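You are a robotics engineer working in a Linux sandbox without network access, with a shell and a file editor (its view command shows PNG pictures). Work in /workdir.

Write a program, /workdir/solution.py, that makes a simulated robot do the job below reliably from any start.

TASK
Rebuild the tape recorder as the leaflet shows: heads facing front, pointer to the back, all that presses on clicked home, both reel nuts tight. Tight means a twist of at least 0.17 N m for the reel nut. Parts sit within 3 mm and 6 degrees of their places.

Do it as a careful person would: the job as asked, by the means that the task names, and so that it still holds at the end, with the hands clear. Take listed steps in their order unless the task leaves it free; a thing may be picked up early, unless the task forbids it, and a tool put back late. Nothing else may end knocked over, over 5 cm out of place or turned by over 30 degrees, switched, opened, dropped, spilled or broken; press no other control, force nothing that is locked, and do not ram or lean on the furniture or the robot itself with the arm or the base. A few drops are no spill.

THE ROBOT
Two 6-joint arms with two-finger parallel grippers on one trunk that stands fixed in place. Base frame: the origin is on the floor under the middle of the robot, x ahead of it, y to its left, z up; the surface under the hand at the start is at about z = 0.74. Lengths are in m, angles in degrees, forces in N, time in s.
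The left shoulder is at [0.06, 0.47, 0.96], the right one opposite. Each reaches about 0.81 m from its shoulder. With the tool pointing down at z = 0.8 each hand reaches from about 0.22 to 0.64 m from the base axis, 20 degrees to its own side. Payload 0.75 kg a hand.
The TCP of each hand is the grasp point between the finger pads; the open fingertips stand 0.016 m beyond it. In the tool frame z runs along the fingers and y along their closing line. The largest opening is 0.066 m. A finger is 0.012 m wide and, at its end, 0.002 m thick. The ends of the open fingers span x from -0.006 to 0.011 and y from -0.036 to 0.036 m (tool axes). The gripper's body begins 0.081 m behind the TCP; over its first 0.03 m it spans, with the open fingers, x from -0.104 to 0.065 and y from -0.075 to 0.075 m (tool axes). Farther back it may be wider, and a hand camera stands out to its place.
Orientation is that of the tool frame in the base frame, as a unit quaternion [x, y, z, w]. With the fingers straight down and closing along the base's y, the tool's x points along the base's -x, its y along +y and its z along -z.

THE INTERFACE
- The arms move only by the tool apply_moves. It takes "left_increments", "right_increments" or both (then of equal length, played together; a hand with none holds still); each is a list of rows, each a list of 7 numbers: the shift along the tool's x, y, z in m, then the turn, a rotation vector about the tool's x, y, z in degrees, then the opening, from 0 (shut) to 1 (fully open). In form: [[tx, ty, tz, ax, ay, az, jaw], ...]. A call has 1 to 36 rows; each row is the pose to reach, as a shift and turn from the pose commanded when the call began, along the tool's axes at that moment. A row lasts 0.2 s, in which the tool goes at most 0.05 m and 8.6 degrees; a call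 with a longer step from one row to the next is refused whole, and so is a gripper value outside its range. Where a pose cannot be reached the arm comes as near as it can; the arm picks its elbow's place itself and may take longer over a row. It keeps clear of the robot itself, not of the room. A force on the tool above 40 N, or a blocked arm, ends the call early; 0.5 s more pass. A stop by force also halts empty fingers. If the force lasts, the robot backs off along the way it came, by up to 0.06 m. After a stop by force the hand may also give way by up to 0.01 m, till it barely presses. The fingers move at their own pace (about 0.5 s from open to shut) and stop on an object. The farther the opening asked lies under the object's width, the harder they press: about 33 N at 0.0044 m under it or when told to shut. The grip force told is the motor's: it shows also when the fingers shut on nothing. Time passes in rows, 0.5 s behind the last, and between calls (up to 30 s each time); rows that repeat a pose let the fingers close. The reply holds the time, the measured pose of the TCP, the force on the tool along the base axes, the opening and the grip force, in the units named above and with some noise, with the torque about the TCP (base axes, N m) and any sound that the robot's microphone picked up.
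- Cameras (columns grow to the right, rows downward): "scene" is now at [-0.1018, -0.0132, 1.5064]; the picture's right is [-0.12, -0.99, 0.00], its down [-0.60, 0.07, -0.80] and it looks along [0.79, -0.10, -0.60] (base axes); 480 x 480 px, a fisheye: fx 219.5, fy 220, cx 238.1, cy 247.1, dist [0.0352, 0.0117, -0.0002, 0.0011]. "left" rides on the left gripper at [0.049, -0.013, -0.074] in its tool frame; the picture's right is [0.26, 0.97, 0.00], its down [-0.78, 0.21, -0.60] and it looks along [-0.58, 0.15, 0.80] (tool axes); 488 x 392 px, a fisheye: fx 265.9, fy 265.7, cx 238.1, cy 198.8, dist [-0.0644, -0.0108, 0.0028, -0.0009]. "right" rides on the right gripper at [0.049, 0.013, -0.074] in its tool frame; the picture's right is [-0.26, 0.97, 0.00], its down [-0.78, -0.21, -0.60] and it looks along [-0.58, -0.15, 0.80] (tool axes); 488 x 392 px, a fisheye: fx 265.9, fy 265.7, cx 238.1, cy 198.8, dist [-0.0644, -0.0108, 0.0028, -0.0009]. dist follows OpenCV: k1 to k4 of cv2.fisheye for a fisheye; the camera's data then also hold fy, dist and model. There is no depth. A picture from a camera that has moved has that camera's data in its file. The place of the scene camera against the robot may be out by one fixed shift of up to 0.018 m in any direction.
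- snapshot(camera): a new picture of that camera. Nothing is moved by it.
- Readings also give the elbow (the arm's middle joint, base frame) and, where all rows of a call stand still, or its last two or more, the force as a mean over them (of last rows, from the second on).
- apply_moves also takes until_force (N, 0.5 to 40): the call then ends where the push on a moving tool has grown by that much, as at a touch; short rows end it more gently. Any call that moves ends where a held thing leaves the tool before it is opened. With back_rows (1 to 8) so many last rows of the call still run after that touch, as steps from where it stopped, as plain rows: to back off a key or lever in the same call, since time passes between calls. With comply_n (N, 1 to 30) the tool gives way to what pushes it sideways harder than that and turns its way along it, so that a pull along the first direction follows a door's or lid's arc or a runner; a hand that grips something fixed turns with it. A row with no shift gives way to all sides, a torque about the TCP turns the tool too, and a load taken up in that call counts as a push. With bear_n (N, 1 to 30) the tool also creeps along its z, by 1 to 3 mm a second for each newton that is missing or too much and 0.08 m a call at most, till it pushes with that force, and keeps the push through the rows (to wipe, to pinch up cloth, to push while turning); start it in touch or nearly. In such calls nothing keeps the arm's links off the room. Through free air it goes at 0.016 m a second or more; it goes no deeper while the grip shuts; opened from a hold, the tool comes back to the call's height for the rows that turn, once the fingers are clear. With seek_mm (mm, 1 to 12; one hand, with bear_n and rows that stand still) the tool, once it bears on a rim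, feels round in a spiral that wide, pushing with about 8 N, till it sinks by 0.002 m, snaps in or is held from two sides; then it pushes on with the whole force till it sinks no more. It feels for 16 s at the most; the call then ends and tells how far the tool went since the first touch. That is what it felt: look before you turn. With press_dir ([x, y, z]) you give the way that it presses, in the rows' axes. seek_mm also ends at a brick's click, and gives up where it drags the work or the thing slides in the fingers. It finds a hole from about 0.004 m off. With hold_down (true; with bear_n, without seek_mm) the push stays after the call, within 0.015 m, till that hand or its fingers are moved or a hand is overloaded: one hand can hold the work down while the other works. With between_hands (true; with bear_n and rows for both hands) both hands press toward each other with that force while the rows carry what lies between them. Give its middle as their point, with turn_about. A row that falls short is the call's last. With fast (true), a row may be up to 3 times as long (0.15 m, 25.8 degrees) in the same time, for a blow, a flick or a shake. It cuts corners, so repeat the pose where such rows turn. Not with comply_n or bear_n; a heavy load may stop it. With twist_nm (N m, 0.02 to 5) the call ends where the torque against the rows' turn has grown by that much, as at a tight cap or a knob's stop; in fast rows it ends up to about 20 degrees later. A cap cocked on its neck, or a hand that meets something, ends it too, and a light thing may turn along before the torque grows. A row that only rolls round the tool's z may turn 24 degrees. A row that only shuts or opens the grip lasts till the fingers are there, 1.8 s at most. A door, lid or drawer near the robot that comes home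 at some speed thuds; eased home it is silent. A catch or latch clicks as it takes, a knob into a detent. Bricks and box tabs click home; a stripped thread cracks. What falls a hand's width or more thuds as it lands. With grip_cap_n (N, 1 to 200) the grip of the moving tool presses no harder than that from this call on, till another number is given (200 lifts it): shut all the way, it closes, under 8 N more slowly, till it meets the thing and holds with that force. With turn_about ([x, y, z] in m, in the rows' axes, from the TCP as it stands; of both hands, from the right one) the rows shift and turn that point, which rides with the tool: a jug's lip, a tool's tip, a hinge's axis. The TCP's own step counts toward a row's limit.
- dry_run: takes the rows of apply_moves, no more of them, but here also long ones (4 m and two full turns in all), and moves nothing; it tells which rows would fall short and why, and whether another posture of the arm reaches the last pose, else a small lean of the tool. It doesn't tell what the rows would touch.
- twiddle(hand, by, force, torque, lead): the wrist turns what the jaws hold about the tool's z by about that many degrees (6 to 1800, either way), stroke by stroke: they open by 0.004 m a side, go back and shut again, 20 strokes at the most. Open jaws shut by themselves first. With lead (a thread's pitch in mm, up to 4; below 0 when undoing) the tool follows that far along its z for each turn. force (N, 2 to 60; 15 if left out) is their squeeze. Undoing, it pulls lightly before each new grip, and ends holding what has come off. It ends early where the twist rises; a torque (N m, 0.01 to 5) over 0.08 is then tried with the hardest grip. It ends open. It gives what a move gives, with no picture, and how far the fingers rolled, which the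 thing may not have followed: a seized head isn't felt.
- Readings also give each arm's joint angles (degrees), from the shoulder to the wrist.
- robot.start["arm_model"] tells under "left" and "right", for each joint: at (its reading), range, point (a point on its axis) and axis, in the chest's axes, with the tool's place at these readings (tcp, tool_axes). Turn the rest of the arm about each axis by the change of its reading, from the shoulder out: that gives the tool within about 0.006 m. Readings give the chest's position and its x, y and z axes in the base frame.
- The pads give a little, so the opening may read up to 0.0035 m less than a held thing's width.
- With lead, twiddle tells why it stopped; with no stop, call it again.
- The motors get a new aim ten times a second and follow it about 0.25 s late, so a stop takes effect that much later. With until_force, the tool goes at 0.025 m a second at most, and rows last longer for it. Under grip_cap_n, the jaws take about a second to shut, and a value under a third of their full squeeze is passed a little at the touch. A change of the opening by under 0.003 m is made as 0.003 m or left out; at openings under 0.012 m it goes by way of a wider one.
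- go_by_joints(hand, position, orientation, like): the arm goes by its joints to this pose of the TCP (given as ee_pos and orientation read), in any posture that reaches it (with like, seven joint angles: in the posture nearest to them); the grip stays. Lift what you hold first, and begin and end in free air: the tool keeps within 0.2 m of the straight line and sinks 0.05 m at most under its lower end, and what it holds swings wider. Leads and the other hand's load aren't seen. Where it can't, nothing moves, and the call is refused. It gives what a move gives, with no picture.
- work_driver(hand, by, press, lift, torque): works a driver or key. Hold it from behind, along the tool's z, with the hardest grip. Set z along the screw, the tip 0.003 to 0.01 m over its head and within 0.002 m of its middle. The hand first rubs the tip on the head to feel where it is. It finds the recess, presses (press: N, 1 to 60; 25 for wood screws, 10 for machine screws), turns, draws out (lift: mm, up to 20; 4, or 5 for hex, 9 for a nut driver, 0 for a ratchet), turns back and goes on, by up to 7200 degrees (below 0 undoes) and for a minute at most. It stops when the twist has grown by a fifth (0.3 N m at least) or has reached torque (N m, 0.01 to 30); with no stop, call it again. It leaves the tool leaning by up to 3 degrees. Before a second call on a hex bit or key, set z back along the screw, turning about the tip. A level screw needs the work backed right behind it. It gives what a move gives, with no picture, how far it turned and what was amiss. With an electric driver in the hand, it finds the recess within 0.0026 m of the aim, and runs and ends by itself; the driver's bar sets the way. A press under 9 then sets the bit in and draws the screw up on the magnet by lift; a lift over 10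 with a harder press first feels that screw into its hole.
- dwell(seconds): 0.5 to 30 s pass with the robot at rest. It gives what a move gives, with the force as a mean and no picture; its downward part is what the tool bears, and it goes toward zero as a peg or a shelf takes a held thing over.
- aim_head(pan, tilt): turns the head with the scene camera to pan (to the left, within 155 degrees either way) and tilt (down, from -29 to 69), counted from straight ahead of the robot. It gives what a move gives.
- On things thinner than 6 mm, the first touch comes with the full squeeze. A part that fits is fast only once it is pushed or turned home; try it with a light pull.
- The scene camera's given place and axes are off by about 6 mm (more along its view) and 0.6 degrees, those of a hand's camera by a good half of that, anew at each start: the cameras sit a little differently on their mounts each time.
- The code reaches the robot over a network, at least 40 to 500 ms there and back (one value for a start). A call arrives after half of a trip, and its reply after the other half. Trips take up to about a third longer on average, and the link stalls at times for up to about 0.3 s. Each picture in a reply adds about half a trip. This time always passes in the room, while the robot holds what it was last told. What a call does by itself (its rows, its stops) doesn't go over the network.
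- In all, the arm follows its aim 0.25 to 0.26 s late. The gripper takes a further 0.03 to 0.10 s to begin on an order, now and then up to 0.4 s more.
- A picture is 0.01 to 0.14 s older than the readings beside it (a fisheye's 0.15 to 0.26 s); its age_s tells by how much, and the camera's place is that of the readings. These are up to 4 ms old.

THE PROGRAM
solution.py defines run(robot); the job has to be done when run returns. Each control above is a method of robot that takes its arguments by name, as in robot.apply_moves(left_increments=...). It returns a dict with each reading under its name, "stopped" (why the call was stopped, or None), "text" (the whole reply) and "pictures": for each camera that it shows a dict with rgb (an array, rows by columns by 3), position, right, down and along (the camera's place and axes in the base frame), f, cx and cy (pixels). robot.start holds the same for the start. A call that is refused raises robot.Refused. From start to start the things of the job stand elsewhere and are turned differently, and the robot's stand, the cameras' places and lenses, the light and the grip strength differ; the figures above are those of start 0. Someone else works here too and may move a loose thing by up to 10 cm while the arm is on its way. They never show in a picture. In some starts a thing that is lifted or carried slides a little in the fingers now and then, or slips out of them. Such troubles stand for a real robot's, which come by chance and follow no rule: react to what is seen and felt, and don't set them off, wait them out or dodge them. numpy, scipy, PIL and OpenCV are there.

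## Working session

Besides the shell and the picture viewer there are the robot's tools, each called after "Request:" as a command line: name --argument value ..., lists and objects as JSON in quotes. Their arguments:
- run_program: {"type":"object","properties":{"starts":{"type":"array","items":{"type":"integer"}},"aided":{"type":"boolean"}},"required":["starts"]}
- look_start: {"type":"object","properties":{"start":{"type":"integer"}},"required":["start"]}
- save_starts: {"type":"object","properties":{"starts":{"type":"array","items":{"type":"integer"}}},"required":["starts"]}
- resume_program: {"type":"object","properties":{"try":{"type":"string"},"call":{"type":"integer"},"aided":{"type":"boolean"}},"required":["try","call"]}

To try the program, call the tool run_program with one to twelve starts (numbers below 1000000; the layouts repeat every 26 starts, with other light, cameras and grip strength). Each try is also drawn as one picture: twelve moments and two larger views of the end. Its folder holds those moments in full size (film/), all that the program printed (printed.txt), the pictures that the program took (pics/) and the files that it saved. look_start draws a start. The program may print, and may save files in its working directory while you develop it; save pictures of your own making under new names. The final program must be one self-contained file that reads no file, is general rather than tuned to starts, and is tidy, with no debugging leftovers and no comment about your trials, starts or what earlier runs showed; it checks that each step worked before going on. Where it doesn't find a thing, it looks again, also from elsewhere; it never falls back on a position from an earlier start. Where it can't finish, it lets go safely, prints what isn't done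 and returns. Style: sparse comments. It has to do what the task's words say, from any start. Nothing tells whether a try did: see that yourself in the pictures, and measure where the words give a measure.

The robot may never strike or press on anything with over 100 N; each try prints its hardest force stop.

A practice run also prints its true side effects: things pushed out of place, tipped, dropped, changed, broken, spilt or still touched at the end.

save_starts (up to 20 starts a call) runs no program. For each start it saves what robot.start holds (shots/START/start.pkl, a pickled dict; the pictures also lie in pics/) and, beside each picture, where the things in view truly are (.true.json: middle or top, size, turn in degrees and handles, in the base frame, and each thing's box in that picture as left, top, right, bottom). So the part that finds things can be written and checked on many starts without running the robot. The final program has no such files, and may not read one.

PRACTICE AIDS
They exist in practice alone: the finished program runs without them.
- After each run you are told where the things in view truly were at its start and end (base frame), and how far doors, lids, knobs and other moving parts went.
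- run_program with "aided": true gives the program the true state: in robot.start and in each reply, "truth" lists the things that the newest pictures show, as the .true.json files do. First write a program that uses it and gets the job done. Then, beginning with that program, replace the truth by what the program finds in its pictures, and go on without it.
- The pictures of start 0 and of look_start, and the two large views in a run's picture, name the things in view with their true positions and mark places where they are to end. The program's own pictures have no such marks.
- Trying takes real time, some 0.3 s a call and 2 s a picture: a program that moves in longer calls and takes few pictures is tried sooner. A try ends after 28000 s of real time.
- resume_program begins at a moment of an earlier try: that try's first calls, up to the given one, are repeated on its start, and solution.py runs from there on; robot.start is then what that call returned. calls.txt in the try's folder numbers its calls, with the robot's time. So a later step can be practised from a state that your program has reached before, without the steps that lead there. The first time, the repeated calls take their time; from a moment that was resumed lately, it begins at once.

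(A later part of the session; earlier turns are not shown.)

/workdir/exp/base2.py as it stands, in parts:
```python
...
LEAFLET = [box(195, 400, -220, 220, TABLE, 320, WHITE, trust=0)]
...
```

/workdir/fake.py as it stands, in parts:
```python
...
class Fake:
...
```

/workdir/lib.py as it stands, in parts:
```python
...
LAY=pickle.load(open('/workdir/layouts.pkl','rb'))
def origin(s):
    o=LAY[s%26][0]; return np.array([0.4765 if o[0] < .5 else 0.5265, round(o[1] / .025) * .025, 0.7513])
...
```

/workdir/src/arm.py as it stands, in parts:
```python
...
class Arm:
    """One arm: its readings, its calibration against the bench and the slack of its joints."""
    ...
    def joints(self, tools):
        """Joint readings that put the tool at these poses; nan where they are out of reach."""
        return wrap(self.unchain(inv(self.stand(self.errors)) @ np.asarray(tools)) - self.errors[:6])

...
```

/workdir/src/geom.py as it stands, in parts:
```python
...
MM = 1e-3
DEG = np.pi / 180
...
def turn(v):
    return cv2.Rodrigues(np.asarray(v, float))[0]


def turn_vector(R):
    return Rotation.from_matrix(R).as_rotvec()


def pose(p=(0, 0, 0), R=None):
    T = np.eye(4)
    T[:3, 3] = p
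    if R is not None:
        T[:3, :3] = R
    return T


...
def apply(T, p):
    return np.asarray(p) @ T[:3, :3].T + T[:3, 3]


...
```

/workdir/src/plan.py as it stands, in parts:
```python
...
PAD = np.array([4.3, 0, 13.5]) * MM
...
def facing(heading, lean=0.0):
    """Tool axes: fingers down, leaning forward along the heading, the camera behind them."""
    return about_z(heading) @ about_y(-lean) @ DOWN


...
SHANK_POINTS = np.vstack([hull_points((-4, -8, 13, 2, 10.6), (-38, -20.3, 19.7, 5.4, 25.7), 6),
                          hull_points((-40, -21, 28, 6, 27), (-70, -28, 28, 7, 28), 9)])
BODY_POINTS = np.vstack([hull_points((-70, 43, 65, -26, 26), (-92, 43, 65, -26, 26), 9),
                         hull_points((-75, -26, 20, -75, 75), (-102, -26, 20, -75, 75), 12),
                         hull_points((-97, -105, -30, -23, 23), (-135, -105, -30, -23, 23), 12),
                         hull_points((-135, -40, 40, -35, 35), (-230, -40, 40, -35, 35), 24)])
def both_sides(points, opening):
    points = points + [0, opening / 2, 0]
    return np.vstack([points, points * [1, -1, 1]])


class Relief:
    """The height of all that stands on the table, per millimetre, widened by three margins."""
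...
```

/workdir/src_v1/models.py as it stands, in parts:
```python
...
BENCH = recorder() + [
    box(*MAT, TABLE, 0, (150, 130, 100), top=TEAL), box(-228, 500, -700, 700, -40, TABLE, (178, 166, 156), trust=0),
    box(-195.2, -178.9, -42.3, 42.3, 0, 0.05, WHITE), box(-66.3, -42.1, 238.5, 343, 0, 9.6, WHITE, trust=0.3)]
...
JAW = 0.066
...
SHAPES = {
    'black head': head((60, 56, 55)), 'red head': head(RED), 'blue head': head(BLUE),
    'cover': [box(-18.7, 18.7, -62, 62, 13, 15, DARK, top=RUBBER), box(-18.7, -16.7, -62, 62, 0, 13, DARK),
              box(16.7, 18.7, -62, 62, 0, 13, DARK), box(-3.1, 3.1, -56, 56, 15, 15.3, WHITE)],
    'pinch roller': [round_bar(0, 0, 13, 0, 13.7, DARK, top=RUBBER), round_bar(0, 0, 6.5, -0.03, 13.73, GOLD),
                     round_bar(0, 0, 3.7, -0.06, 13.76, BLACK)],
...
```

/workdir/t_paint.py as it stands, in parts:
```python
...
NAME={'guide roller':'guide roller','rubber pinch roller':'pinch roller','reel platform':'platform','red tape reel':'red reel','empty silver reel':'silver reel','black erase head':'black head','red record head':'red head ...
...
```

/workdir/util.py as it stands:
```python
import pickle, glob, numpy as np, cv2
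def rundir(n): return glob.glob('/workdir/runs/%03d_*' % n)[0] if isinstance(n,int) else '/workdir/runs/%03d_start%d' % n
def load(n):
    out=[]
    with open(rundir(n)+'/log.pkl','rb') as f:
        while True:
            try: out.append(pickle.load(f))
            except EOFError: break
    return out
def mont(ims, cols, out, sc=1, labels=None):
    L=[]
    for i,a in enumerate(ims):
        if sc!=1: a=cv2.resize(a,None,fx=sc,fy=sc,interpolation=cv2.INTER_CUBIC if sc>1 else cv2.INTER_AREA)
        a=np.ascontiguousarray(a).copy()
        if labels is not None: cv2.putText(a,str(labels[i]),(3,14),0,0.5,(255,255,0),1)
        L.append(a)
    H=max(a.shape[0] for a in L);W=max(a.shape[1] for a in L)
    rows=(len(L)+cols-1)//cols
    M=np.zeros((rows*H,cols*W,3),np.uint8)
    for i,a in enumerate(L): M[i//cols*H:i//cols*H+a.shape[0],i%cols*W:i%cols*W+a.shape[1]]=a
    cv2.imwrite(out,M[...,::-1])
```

```bash
cd /workdir && python - <<'E'
import pickle
s=pickle.load(open('shots/0/start.pkl','rb'))
print(s['arm_model']['left']['range'],s['arm_model']['right']['range'])
from lib import *
F=pickle.load(open('found.pkl','rb'))
for o in F[2]: print(o[0][2],apply(o[0][1],MIDDLES[o[0][2]])/MM, turn_vector(o[0][1][:3,:3])/DEG)
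E
```

```text
[[-175.0, 175.0], [-104.0, 70.0], [0.0, 0.0], [2.0, 178.0], [-175.0, 175.0], [-105.0, 126.0], [-175.0, 175.0]] [[-175.0, 175.0], [-104.0, 70.0], [0.0, 0.0], [2.0, 178.0], [-175.0, 175.0], [-105.0, 126.0], [-175.0, 175.0]]
red reel [ 65.35 318.25  15.93] [  0.96   0.77 -20.27]
silver reel [  65.41 -317.79   15.44] [-1.21  0.49 20.2 ]
red head [-52.56 252.35  19.15] [0.52 0.52 0.09]
black head [-53.   290.45  20.45] [ 0.28 -0.22 -0.32]
blue head [-52.98 328.19  20.98] [-0.81 -0.58  0.44]
cover [-151.11  121.73    5.97] [ 0.42  1.18 -3.07]
platform [127.29 210.45   3.53] [-3.58 -0.81  2.83]
platform [ 178.84 -173.93   -5.36] [ 0.93 -0.74 -3.23]
nut [-127.75 -277.23    7.68] [-0.05  0.01  1.37]
pinch roller [-205.05 -211.99    0.  ] [ -0.51 -38.57   2.98]
knob [-215.52  243.64    0.18] [-121.03    5.99  129.  ]
guide roller [-150.53 -333.32    7.91] [ 0.02  0.15 -0.59]
guide roller [-152.61 -150.05    6.69] [-0.1   0.11  0.24]
nut [-125.9  -209.16    6.85] [-0.09  0.03 -4.09]
cap [ -33.7  -355.53    5.32] [ 0.04 -0.06 -0.87]
cap [-206.61   -2.97   -6.67] [ 0.03  0.04 -1.93]
cap [-221.49 -146.58   -7.11] [ 0.03 -0.01 -0.69]
```

```bash
cd /workdir && cat > t_far.py <<'E'
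from t_id import *
import fake
LEAF=pickle.load(open('leaf.pkl','rb')); F=pickle.load(open('found.pkl','rb'))
def best(s,kind,T,others,q1max,rolls=(0,)):
    f=fake.Fake(s,globals()); arms=[Arm(f,h,pose(origin(s))) for h in ('left','right')]
    R=Relief([(BENCH,np.eye(4))]+([(LEAFLET,LEAF[s])] if s in LEAF else [])+others)
    h=HOLDS[kind][0]; out=[]
    for up in (0,3):
      Rs=np.array([facing(a*DEG,l*DEG)@turn(X*r*DEG) for a in range(0,360,5) for l in np.arange(-60,70,2.5) for r in rolls]); key=[(a,l,r) for a in range(0,360,5) for l in np.arange(-60,70,2.5) for r in rolls]
      tools=np.tile(np.eye(4),(len(Rs),1,1)); tools[:,:3,:3]=Rs; tools[:,:3,3]=T+Z*up*MM-Rs@PAD
      for a in arms:
        q=a.joints(tools)/DEG; ok=(q[:,1]<q1max)&(q[:,2]>18)&(q[:,4]>6)&(np.abs(q[:,[3,5]])<172).all(1)
        if not ok.any(): continue
        room=R.room(tools[ok],np.vstack([BODY_POINTS,both_sides(SHANK_POINTS,min(JAW,h[2]*MM+.008))]),0); i=room.argmax()
        out.append((round(float(room[i]/MM),1),a.name,up,key[np.flatnonzero(ok)[i]],q[ok][i].round()))
    return max(out,key=lambda o:o[0]) if out else None
for s in range(20):
    if s in F: parts=[(o[0][2],apply(o[0][1],MIDDLES[o[0][2]]),o[0][1]) for o in F[s]]
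    else: parts=[(NAME[t['name']],np.array(t['centre'])-origin(s),pose(np.array(t['centre'])-origin(s)-MIDDLES[NAME[t['name']]])) for t in LAY[s][1] if t['name'] in NAME]
    for k,p,T in parts:
        b=p+origin(s); D=np.hypot(b[0]-.06,.47-abs(b[1]))
        if D>.655 and 'head' not in k:
            oth=[(SHAPES[k2],T2) for k2,p2,T2 in parts if p2 is not p]
            print(s,k,(p/MM).round(),'D %.3f'%D,best(s,k,p,oth,68.8),'| roll',best(s,k,p,oth,68.8,(-20,20)))
E
timeout 300 python t_far.py
```

```text
2 platform [ 179. -174.   -5.] D 0.721 (4.3, 'right', 3, (35, np.float64(47.5), 0), array([ 24.,  66.,  50.,  25.,  19., -32.])) | roll (5.6, 'right', 3, (10, np.float64(40.0), -20), array([ 23.,  69.,  43.,  25.,  28., -12.]))
3 platform [ 157. -206.    1.] D 0.668 (17.2, 'right', 3, (20, np.float64(22.5), 0), array([21., 66., 37., -1., 54.,  1.])) | roll (15.8, 'right', 3, (0, np.float64(17.5), -20), array([16., 67., 36., 18., 55.,  6.]))
5 platform [100. 192.   6.] D 0.667 (21.5, 'left', 3, (305, np.float64(22.5), 0), array([ 29.,  69.,  32.,  11.,  60., -30.])) | roll (11.2, 'left', 3, (50, np.float64(0.0), 20), array([31., 68., 33.,  4., 60., 79.]))
6 cap [ 198. -362.   -7.] D 0.678 (20.2, 'right', 3, (5, np.float64(25.0), 0), array([12., 68., 36., -4., 51.,  9.])) | roll (14.4, 'right', 3, (55, np.float64(15.0), 20), array([ 13.,  69.,  35.,  -7.,  52., -36.]))
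8 platform [ 131. -213.    5.] D 0.668 (20.7, 'right', 3, (15, np.float64(22.5), 0), array([ 37.,  68.,  33., -10.,  58.,  26.])) | roll (18.1, 'right', 3, (35, np.float64(25.0), -20), array([ 28.,  68.,  36.,  28.,  57., -23.]))
8 cap [170. -57.  -6.] D 0.711 (-43.3, 'left', 3, (320, np.float64(37.5), 0), array([ 33.,  68.,  40.,   7.,  34., -11.])) | roll (-42.9, 'left', 3, (175, np.float64(-30.0), -20), array([  33.,   68.,   41.,    8.,   36., -162.]))
9 guide roller [ 134. -173.    7.] D 0.706 (19.0, 'right', 3, (40, np.float64(35.0), 0), array([ 30.,  67.,  38.,   9.,  40., -15.])) | roll (12.9, 'right', 3, (0, np.float64(27.5), -20), array([30., 69., 35.,  6., 43., 22.]))
11 pinch roller [ 169. -215.   -4.] D 0.716 (12.4, 'right', 3, (10, np.float64(42.5), 0), array([ 32.,  69.,  41., -27.,  33.,  40.])) | roll (10.9, 'right', 3, (350, np.float64(35.0), -20), array([28., 68., 42., -7., 31., 37.]))
12 knob [165. 324.  -2.] D 0.669 (25.4, 'left', 3, (355, np.float64(22.5), 0), array([21., 68., 34., -7., 56., 19.])) | roll (17.8, 'left', 3, (10, np.float64(15.0), 20), array([15., 68., 35., 14., 56., 17.]))
13 pinch roller [ 168. -204.   -4.] D 0.720 (6.3, 'right', 3, (20, np.float64(42.5), 0), array([ 30.,  68.,  43., -15.,  28.,  21.])) | roll (10.4, 'right', 3, (0, np.float64(37.5), -20), array([27., 68., 42.,  5., 28., 17.]))
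14 pinch roller [ 168. -285.   -4.] D 0.668 (23.1, 'right', 3, (5, np.float64(22.5), 0), array([20., 68., 35., -7., 55., 18.])) | roll (15.2, 'right', 3, (340, np.float64(12.5), -20), array([15., 68., 35., 11., 56., 28.]))
17 cap [ 171. -232.   -6.] D 0.666 (21.1, 'right', 3, (10, np.float64(22.5), 0), array([30., 68., 35., -9., 56., 24.])) | roll (16.0, 'right', 3, (325, np.float64(7.5), -20), array([27., 67., 37.,  4., 55., 59.]))
18 cap [ 140. -175.    5.] D 0.668 (20.5, 'right', 3, (50, np.float64(22.5), 0), array([ 32.,  68.,  34.,   8.,  57., -22.])) | roll (21.4, 'right', 3, (40, np.float64(30.0), -20), array([ 25.,  67.,  40.,  34.,  54., -36.]))
```

```bash
cd /workdir; ls; ls src exp; cat build.sh; wc -l src/*
```

```text
a1.py
a2.py
ba.py
build.sh
cal_d.py
cal_d2.py
cal_d3.py
cal_f.py
cal_p.py
cal_p2.py
cal_p3.py
cam0.py
deck.pkl
deck2.pkl
deck3.pkl
exp
fake.py
finger.pkl
found.pkl
kin0.py
layouts.pkl
leaf.pkl
lib.py
mont.py
parts.pkl
pics
rid.sh
rsv.sh
runs
servo_data.py
shots
solution.py
src
src_v1
start0
t1.py
t_far.py
t_id.py
t_kp.py
t_kp2.py
t_lay.py
t_loc.py
t_loc2.py
t_p2.py
t_paint.py
t_plan.py
t_sv.py
util.py
v
exp:
base.py
base2.py
common.py
e1.py
e2.py
e3.py
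e4.py
e5.py
e6.py

src:
arm.py
detect.py
dev.py
devtools.py
geom.py
grips.py
locate.py
models.py
plan.py
solids.py
#!/bin/bash
# usage: build.sh file...   (core modules are put first, the dev wrapper last)
cd /workdir
cat src/geom.py src/solids.py src/models.py src/arm.py src/locate.py src/plan.py "$@" src/dev.py > solution.py
python -c "import ast;ast.parse(open('/workdir/solution.py').read())"
  224 src/arm.py
  368 src/detect.py
   66 src/dev.py
    7 src/devtools.py
   62 src/geom.py
  123 src/grips.py
   86 src/locate.py
  119 src/models.py
  113 src/plan.py
  223 src/solids.py
 1391 total
```

```bash
cd /workdir; cat src/geom.py src/solids.py src/models.py
```

```text
import time

import cv2
import numpy as np
from scipy import ndimage, optimize
from scipy.spatial.transform import Rotation

MM = 1e-3
DEG = np.pi / 180
X, Y, Z = np.eye(3)


# ---------------------------------------------------------------- poses

def unit(v):
    return v / np.maximum(np.linalg.norm(v, axis=-1, keepdims=True), 1e-12)


def wrap(a):
    return (a + np.pi) % (2 * np.pi) - np.pi


def turn(v):
    return cv2.Rodrigues(np.asarray(v, float))[0]


def turn_vector(R):
    return Rotation.from_matrix(R).as_rotvec()


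def pose(p=(0, 0, 0), R=None):
    T = np.eye(4)
    T[:3, 3] = p
    if R is not None:
        T[:3, :3] = R
    return T


def inv(T):
    return pose(-T[:3, :3].T @ T[:3, 3], T[:3, :3].T)


def apply(T, p):
    return np.asarray(p) @ T[:3, :3].T + T[:3, 3]


def shifted(T, d):
    return pose(T[:3, 3] + d, T[:3, :3])


def nudged(T, d):
    """T shifted by d[:3] and turned about its own origin by d[3:], both in the outer axes."""
    return pose(T[:3, 3] + d[:3], turn(d[3:]) @ T[:3, :3])


def gap(A, B):
    """The nudge that takes A to B."""
    return np.r_[B[:3, 3] - A[:3, 3], turn_vector(B[:3, :3] @ A[:3, :3].T)]


def angle(a, b):
    return np.arccos(np.clip(unit(a) @ unit(b), -1, 1))


# ---------------------------------------------------------------- shapes

# The colour of a level face, then how far its brightness and its tint vary with the light.
PAINTS = np.array([
    (24, 21, 16, 0.55, 0.2), (80, 71, 63, 0.3, 0.035), (135, 118, 92, 0.35, 0.07), (232, 221, 184, 0.18, 0.07),
    (212, 205, 186, 0.28, 0.06), (100, 141, 131, 0.25, 0.06), (187, 171, 151, 0.25, 0.04), (240, 185, 120, 0.4, 0.1),
    (190, 68, 54, 0.38, 0.24), (100, 122, 178, 0.3, 0.11), (128, 77, 52, 0.4, 0.2), (190, 185, 168, 0.45, 0.08),
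    (135, 110, 55, 0.45, 0.19)])
BLACK, DARK, GREY, CREAM, WHITE, TEAL, STONE, WOOD, RED, BLUE, TAPE, STEEL, BRASS = range(len(PAINTS))


class Solid:
    """A convex solid between two rings of points, given in mm."""

    def __init__(self, low, high, paint, top=None, trust=1.0):
        low, high = np.asarray(low, float) * MM, np.asarray(high, float) * MM
        n = len(low)
        i, j = np.arange(n), np.roll(np.arange(n), -1)
        self.points = np.vstack([low, high])
        self.middle = self.points.mean(0)
        self.radius = np.linalg.norm(self.points - self.middle, axis=1).max()
        normals = unit(np.vstack([np.cross(high[j] - low, high - low[j]) * 1e6,
                                  np.cross(low, low[j]).sum(0) * 1e6, np.cross(high, high[j]).sum(0) * 1e6]))
        centres = np.vstack([(low + low[j] + high + high[j]) / 4, low.mean(0), high.mean(0)])
        self.normals = normals * np.sign(((centres - self.middle) * normals).sum(1))[:, None]
        self.offsets = (self.normals * centres).sum(1)
        self.ends = np.vstack([np.c_[i, j], np.c_[i, j] + n, np.c_[j, j + n]])
        self.faces = np.vstack([np.c_[i, i * 0 + n], np.c_[i, i * 0 + n + 1], np.c_[i, j]])
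        self.sharp = (self.normals[self.faces[:, 0]] * self.normals[self.faces[:, 1]]).sum(1) < 0.85
        self.paints, self.trust = np.array([paint] * (n + 1) + [paint if top is None else top]), trust


def ring(x, y, r, z, n, phase=0.0):
    a = phase + np.arange(n) * 2 * np.pi / n
    return np.c_[x + r * np.cos(a), y + r * np.sin(a), np.full(n, z)]


def round_bar(x, y, r, z0, z1, paint, r1=None, n=None, **kw):
    n = n or (16 if r < 5 else 24 if r < 15 else 48)
    k = 1 + (np.pi / n) ** 2 / 3
    return Solid(ring(x, y, r * k, z0, n), ring(x, y, (r1 or r) * k, z1, n), paint, **kw)


def prism(outline, z0, z1, paint, **kw):
    return Solid([(*p, z0) for p in outline], [(*p, z1) for p in outline], paint, **kw)


def box(x0, x1, y0, y1, z0, z1, paint, **kw):
    return prism([(x0, y0), (x1, y0), (x1, y1), (x0, y1)], z0, z1, paint, **kw)


def cast(origin, rays, placed):
    """Depth, steepness, paint and owner (index into placed, -1 for none) of what each ray meets first."""
    depth, owner = np.full(len(rays), np.inf), np.full(len(rays), -1)
    steep, paint = np.zeros(len(rays)), np.full(len(rays), -1)
    for k, (solids, T) in enumerate(placed):
        o, d = (origin - T[:3, 3]) @ T[:3, :3], rays @ T[:3, :3]
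        for s in solids:
            m = s.middle - o
            far = m @ m - s.radius ** 2
            near = np.flatnonzero(d @ m > np.sqrt(far)) if far > 0 else np.arange(len(d))
            if not len(near):
                continue
            rate = d[near] @ s.normals.T
            rate[np.abs(rate) < 1e-9] = 1e-9
            t = (s.offsets - s.normals @ o) / rate
            entry = np.where(rate < 0, t, -np.inf)
            face, t0 = entry.argmax(1), entry.max(1)
            hit = (t0 > 0) & (t0 < np.where(rate > 0, t, np.inf).min(1)) & (t0 < depth[near])
            near, face = near[hit], face[hit]
            depth[near], owner[near], paint[near] = t0[hit], k, s.paints[face]
            steep[near] = np.minimum(1 - s.normals[face] @ T[2, :3], 1.2)
    return depth, steep, paint, owner


# ---------------------------------------------------------------- pictures

class View:
    """One fisheye picture and the pose T of its camera (x right, y down, z along)."""

    def __init__(self, picture):
        self.image = cv2.GaussianBlur(picture['rgb'].astype(np.float32), (0, 0), 0.5)
        self.f = np.array([picture['f'], picture['fy']])
        self.c = np.array([picture['cx'], picture['cy']])
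        self.k = np.r_[np.asarray(picture['dist'])[::-1], 1.0]
        u, _, vt = np.linalg.svd(np.c_[picture['right'], picture['down'], picture['along']])
        self.T = pose(picture['position'], u @ vt)
        self.riders = []

    def project(self, points, T=None):
        T = self.T if T is None else T
        p = (points - T[:3, 3]) @ T[:3, :3]
        r = np.hypot(p[..., 0], p[..., 1]) + 1e-12
        t = np.arctan2(r, p[..., 2])
        d = np.where(t < 1.4, t * np.polyval(self.k, t * t), t * 5)
        return p[..., :2] * (d / r)[..., None] * self.f + self.c

    def rays(self, uv):
        m = (np.asarray(uv, float) - self.c) / self.f
        d = np.linalg.norm(m, axis=-1) + 1e-12
        table = np.linspace(0, 1.4, 700)
        t = np.interp(d, table * np.polyval(self.k, table ** 2), table)
        return np.concatenate([m * (np.sin(t) / d)[..., None], np.cos(t)[..., None]], -1) @ self.T[:3, :3].T

    def inside(self, uv, margin=3):
        h, w = self.image.shape[:2]
        u, v = uv[..., 0], uv[..., 1]
        return ((u > margin) & (u < w - 1 - margin) & (v > margin) & (v < h - 1 - margin)
                & (np.linalg.norm(uv - self.c, axis=-1) < self.f[0] * LENS_CIRCLE - margin))

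    def sample(self, uv):
        flat = np.asarray(uv, np.float32).reshape(-1, uv.shape[-2], 2)
        out = cv2.remap(self.image, flat[..., 0], flat[..., 1], cv2.INTER_LINEAR, borderMode=cv2.BORDER_REPLICATE)
        return out.reshape(*uv.shape[:-1], 3)

    def carried(self):
        """What rides with the camera, placed in the world."""
        return [(solids, self.T @ T) for solids, T in self.riders]


LENS_CIRCLE = 1.0


class Edges:
    """Points on the edges that some solids should show in a view, and the picture's edges near them."""

    def __init__(self, view, sought, others, reach, spacing=3.0):
        self.view = view
        eye = view.T[:3, 3]
        a, b, trust, source = [], [], [], []
        for k, (solids, T) in enumerate(sought):
            o = (eye - T[:3, 3]) @ T[:3, :3]
            for j, s in enumerate(solids):
                front = (s.normals @ o > s.offsets)[s.faces]
                shown = np.flatnonzero(((front[:, 0] != front[:, 1]) | (front[:, 0] & s.sharp)) & (s.trust > 0))
                ends = apply(T, s.points)[s.ends[shown]]
                a.append(ends[:, 0]), b.append(ends[:, 1]), trust.append(np.full(len(shown), s.trust))
                source.append(np.c_[shown * 0 + k, shown * 0 + j, shown])
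        a, b, trust, source = (np.concatenate(v) for v in (a, b, trust, source))
        along = unit(b - a)
        nearest = a + along * np.clip(((eye - a) * along).sum(1), 0, np.linalg.norm(b - a, axis=1))[:, None]
        pixels = np.linalg.norm(b - a, axis=1) / np.linalg.norm(nearest - eye, axis=1) * view.f[0]
        count = np.clip(np.ceil(pixels / spacing), 1, 400).astype(int)
        e = np.repeat(np.arange(len(a)), count)
        part = (np.arange(len(e)) - np.repeat(np.cumsum(count) - count, count) + 0.5) / count[e]
        points = a[e] + (b - a)[e] * part[:, None]
        uv = view.project(points)
        step = (view.project(points + along[e] * 1e-4) - uv) * 1e4 * (np.linalg.norm(b - a, axis=1) / count)[e, None]
        keep = view.inside(uv)
        e, part, points, uv, step = e[keep], part[keep], points[keep], uv[keep], step[keep]
        normal = unit(step[:, ::-1] * [1, -1])
        n = len(uv)
        rays = view.rays(np.vstack([uv, uv - 1.2 * normal, uv + 1.2 * normal]))
        depth, steep, paint, owner = (a.reshape(3, n) for a in cast(eye, rays, sought + others))
        colour, depth = PAINTS[paint, :3] * np.exp(-0.7 * steep[..., None]), np.minimum(depth, 9)
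        distance = np.linalg.norm(points - eye, axis=1)
        change = colour[2] - colour[1]
        vague = ((paint[1:] >= STEEL) | (owner[1:] < 0)).any(0)
        hidden = (depth[0] < distance - 0.0012) | ((owner[1:] >= len(sought)) & (depth[1:] < distance - 0.01)).any(0)
        flush = np.abs(depth[1] - depth[2]) < 0.004
        contrast = np.linalg.norm(change, axis=1)
        keep = ~hidden & ((contrast > 12) | (vague & ~flush))
        self.points, self.uv, self.normal = points[keep], uv[keep], normal[keep]
        self.source, self.part = source[e][keep], part[keep]
        self.weight = (trust[e] * np.minimum(np.linalg.norm(step, axis=1) / 3, 1) * np.where(vague, 0.5, 1))[keep]
        self.change, self.vague = change[keep], vague[keep]
        self.search(reach)

    def search(self, reach):
        if not len(self.uv):
            self.offset = self.strength = np.zeros((0, 1))
            return
        s = np.arange(-reach - 2, reach + 3.0)
        line = self.uv[:, None] + s[:, None] * self.normal[:, None]
        side = self.normal[:, None, ::-1] * [0.8, -0.8]
        profile = (self.view.sample(line) + self.view.sample(line + side) + self.view.sample(line - side)) / 3
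        slope = (profile[:, 2:] - profile[:, :-2]) / 2
        r = np.where(self.vague[:, None], np.linalg.norm(slope, axis=2), (slope * unit(self.change)[:, None]).sum(2))
        before, peak, after = r[:, :-2], r[:, 1:-1], r[:, 2:]
        found = (peak > before) & (peak >= after) & (peak > 2.5) & self.view.inside(line[:, 2:-2], 2)
        self.offset = s[2:-2] + np.clip(0.5 * (after - before) / np.maximum(2 * peak - before - after, 1e-6), -1, 1)
        due = np.where(self.vague, 20, np.clip(0.2 * np.linalg.norm(self.change, axis=1), 6, 30))
        self.strength = np.where(found, np.minimum(peak / due[:, None], 1) ** 2, 0)

    def pull(self, moved, width):
        """For points moved along their normals: where the nearby picture edges lie, and how much they count."""
        w = self.strength * np.exp(-0.5 * ((self.offset - moved[:, None]) / width) ** 2)
        total = w.sum(1)
        return (w * self.offset).sum(1) / (total + 1e-9), self.weight * total / (total + 0.1)

    def support(self, width=1.0):
        """The weight of the edges that the picture bears out."""
        return float(self.weight @ (self.strength * np.exp(-0.5 * (self.offset / width) ** 2)).max(1, initial=0))

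    def slopes(self, pivot):
        """Pixels along the normal for a nudge of the points about the pivot."""
        g = np.stack([((self.view.project(self.points + 1e-5 * d) - self.uv) * self.normal).sum(1) for d in np.eye(3)], 1)
        return np.c_[g, np.cross(self.points - pivot, g)] * 1e5


def best_nudge(edge_sets, pivot, stiffness, home, widths):
    """The nudge about the pivot that lays the edges on the pictures, held toward `home` by `stiffness`."""
    slopes = [e.slopes(pivot) for e in edge_sets]
    d = np.zeros(6)
    for width in widths:
        H, g = stiffness.copy(), stiffness @ home
        for e, J in zip(edge_sets, slopes):
            aim, w = e.pull(J @ d, width)
            w = w / max(1.0, (width / 2) ** 2)
            H += J.T @ (J * w[:, None])
            g += J.T @ (w * aim)
        d = np.linalg.solve(H, g)
    return d, H


def spring(shift, twist, axes=np.eye(3)):
    """Stiffness for spreads in mm and degrees along the given axes."""
    K = np.zeros((6, 6))
    K[:3, :3] = axes @ np.diag(np.ones(3) / (np.asarray(shift) * MM) ** 2) @ axes.T
    K[3:, 3:] = axes @ np.diag(np.ones(3) / (np.asarray(twist) * DEG) ** 2) @ axes.T
    return K


# ---------------------------------------------------------------- the bench, in mm

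# The bench frame has its origin on the mat under the middle of the deck, x away from the robot.
DECK = 68.0
TABLE = -11.6
MAT = (-197.7, 138.0, -388.5, 388.5)
BLOCK, RACK = 9.7, 9.6
HEAD_X, HEAD_Y = -49.0, (38.0, 8.0, -22.0)
COVER_AT = (-52.0, 8.0)
POSTS = ((-30.0, 116.0), (-30.0, -116.0), (-68.0, -80.0))
SHAFT = (-86.1, 112.0)
STANDS = ((65.5, 318.0), (65.5, -318.0))
SLOTS = ((-53.0, 252.5), (-53.0, 290.5), (-53.0, 328.5))
SPINDLES = ((52.2, 68.0), (52.2, -68.0))


def recorder():
    d = DECK
    s = [box(-110, 110, -140, 140, d - 1, d, CREAM), box(-115, 115, -145, 145, 3, d - 1, DARK, trust=0),
         box(-63.9, -39.5, -35.2, 51.1, d, d + BLOCK, GREY),
         box(-106, -80.3, -16.5, 32.5, d, d + 4.5, DARK), box(-103.3, -83, -14.1, 30.1, d + 4.5, d + 4.8, WHITE),
         round_bar(-49.4, -80, 5.8, d, d + 5.8, DARK), round_bar(-49.4, -80, 2.6, d, d + 27.7, STEEL),
         Solid(ring(*SHAFT, 7.1, d, 6), ring(*SHAFT, 7.1, d + 2.9, 6), BRASS), round_bar(*SHAFT, 2.9, d, d + 12.6, BRASS)]
    for y, paint in zip(HEAD_Y, (DARK, RED, BLUE)):
        s += [round_bar(HEAD_X, y + k, 1.6, d + BLOCK, d + BLOCK + 0.03, BLACK) for k in (-4.5, 4.5)]
        s.append(box(-69.9, -66.1, y - 8, y + 8, d, d + 0.03, paint))
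    steps = [(p, 3.8, 23, 2.9, 35.2) for p in SPINDLES] + [(p, 5.8, 12.2, 2.9, 33.9) for p in POSTS]
    steps += [((COVER_AT[0], COVER_AT[1] + k), 4.7, 18.7, 2.4, 26.9) for k in (-52.1, 52.1)]
    for p, r0, z0, r1, z1 in steps:
        s += [round_bar(*p, r0, d, d + z0, STEEL), round_bar(*p, r1, d + z0, d + z1, STEEL)]
    return s + [round_bar(*p, 9.9, d, d + 0.8, DARK) for p in SPINDLES]


BENCH = recorder() + [
    box(*MAT, TABLE, 0, WOOD, top=TEAL), box(-233, 460, -598, 598, -40, TABLE, WOOD, top=STONE, trust=0),
    box(-195.2, -178.9, -42.3, 42.3, 0, 0.05, WHITE), box(-66.3, -42.1, 238.5, 343, 0, RACK, WHITE, trust=0.3)]
BENCH += [round_bar(*p, 15, 0, 9, WHITE, trust=0) for p in STANDS]

SHEET = np.array([(0, -208, 0), (0, 208, 0), (140, 208, 272), (140, -208, 272)]) * MM
LEAFLET = [box(14 * i - 3, 150, -213, 213, 0, 27.6 * i + 22, WHITE) for i in range(11)]


def finger(s):
    """The finger on the tool's side s, with the gripper shut."""
    def section(z, x0, x1, y0, y1):
        return [(x0, s * y0, z), (x1, s * y0, z), (x1, s * y1, z), (x0, s * y1, z)]
    tip, waist = section(16, -0.65, 9.24, -0.11, 1.67), section(-37.9, -20.31, 19.7, 5.4, 25.72)
    lobe = [ring(17.96, -49.5, 9.88, s * y, 20)[:, [0, 2, 1]] for y in (7.3, 26.58)]
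    return [Solid(tip, waist, BLACK), Solid(waist, section(-55.9, -26.88, 21, 7.24, 27.7), BLACK),
            Solid(*lobe, BLACK, trust=0.5),
            Solid(section(-55.9, -26, 25, 8, 27), section(-85, -26, 25, 9, 27), BLACK, trust=0)]


FINGERS = (finger(1), finger(-1))
JAW = 0.066


def fingers(opening):
    return [(FINGERS[0], pose([0, opening / 2, 0])), (FINGERS[1], pose([0, -opening / 2, 0]))]


# ---------------------------------------------------------------- the parts, in mm, standing as they do when fitted

def spot(r, z, paint):
    return round_bar(0, 0, r, z - 0.03, z + 0.03, paint)


def head(paint):
    bulge = prism([(-8.6 - 3.5 * (1 - t * t), 7.5 * t) for t in np.linspace(-1, 1, 7)], 0.7, 16.5, STEEL)
    pins = [round_bar(0, y, 1.2, -9, 0, BRASS, n=8, trust=0.5) for y in (-4.5, 4.5)]
    return [box(-8.6, 6.1, -7.7, 7.7, 0, 17.6, paint), bulge] + pins


def reel(paint):
    def sector(r0, r1, a0, a1, z):
        return prism([(r * np.cos(a), r * np.sin(a)) for r, a in ((r0, a0), (r1, a0), (r1, a1), (r0, a1))], z, z + 0.6, paint)
    s = [round_bar(0, 0, 21.9, 0, 10.5, paint, n=32), spot(5.3, 10.5, BLACK)]
    for z in (0, 9.9):
        s += [sector(44.3, 51.1, a * DEG, (a + 12) * DEG, z) for a in range(0, 360, 12)]
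        s += [sector(20, 47, (a - 17.6) * DEG, (a + 17.6) * DEG, z) for a in (0, 120, 240)]
    return s


SHAPES = {
    'black head': head(DARK), 'red head': head(RED), 'blue head': head(BLUE),
    'cover': [box(-18.7, 18.7, -62, 62, 13, 15, DARK), box(-18.7, -16.7, -62, 62, 0, 13, DARK),
              box(16.7, 18.7, -62, 62, 0, 13, DARK), box(-3.1, 3.1, -56, 56, 15, 15.3, WHITE)],
    'pinch roller': [round_bar(0, 0, 13, 0, 13.7, DARK), round_bar(0, 0, 6.5, -0.03, 13.73, BRASS),
                     round_bar(0, 0, 3.7, -0.06, 13.76, BLACK)],
    'guide roller': [round_bar(0, 0, 9.75, z, z + 1.6, STEEL) for z in (0, 12.2)]
    + [round_bar(0, 0, 7.8, 1.6, 12.2, STEEL), round_bar(0, 0, 3.6, -0.03, 13.83, BLACK)],
    'cap': [round_bar(0, 0, 7.35, 0, 9.9, CREAM), spot(3.2, 0, GREY)],
    'knob': [round_bar(0, 0, 13.4, 0, 1.8, DARK), round_bar(0, 0, 11, 1.8, 17.1, DARK),
             spot(3.3, 0, BLACK), box(0.5, 11.3, -0.9, 0.9, 2.5, 17.4, WHITE)],
    'platform': [round_bar(0, 0, 26.1, 0, 10, STEEL), round_bar(0, 0, 25.7, 10, 12.3, DARK),
                 spot(4.25, 12.3, BLACK)],
    'red reel': reel(RED) + [round_bar(0, 0, 28, 0.6, 9.9, TAPE, n=32)], 'silver reel': reel(STEEL),
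    'nut': [round_bar(0, 0, 12.2, 4.2, 13.9, DARK), round_bar(0, 0, 7.5, 0, 4.2, DARK, trust=0.3),
            spot(3.25, 13.9, BLACK)]}
BULKS = {**SHAPES, **dict.fromkeys(('red reel', 'silver reel'), [round_bar(0, 0, 51.1, 0, 10.5, STEEL)])}
POINTS = {kind: np.vstack([s.points for s in solids]) for kind, solids in SHAPES.items()}
MIDDLES = {kind: solids[0].middle * [1, 1, 0] + Z * POINTS[kind][:, 2].max() / 2 for kind, solids in SHAPES.items()}
MIDDLES['red reel'] = MIDDLES['silver reel']
RADII = {kind: np.linalg.norm(POINTS[kind] - MIDDLES[kind], axis=1).max() for kind in SHAPES}


def seat(p, z):
    return pose(np.array([*p, DECK + z]) * MM)


# The leaflet's order: the kind, its seats, how far above its seat it meets its post (mm), and whether it clicks home.
STEPS = [(kind, [seat((HEAD_X, y), BLOCK)], 9.0, True) for kind, y in zip(('black head', 'red head', 'blue head'), HEAD_Y)] + [
    ('cover', [seat(COVER_AT, 18.4)], 8.5, True), ('pinch roller', [seat(POSTS[2], 12.2)], 21.7, False),
    ('guide roller', [seat(p, 12.2) for p in POSTS[:2]], 21.7, False), ('cap', [seat(p, 26.4) for p in POSTS], 7.5, True),
    ('knob', [seat(SHAFT, 3.2)], 9.4, True), ('platform', [seat(p, 0.8) for p in SPINDLES], 34.4, True),
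    ('red reel', [seat(SPINDLES[0], 13.1)], 22.1, False), ('silver reel', [seat(SPINDLES[1], 13.1)], 22.1, False),
    ('nut', [seat(p, 23.6) for p in SPINDLES], 11.6, False)]
```

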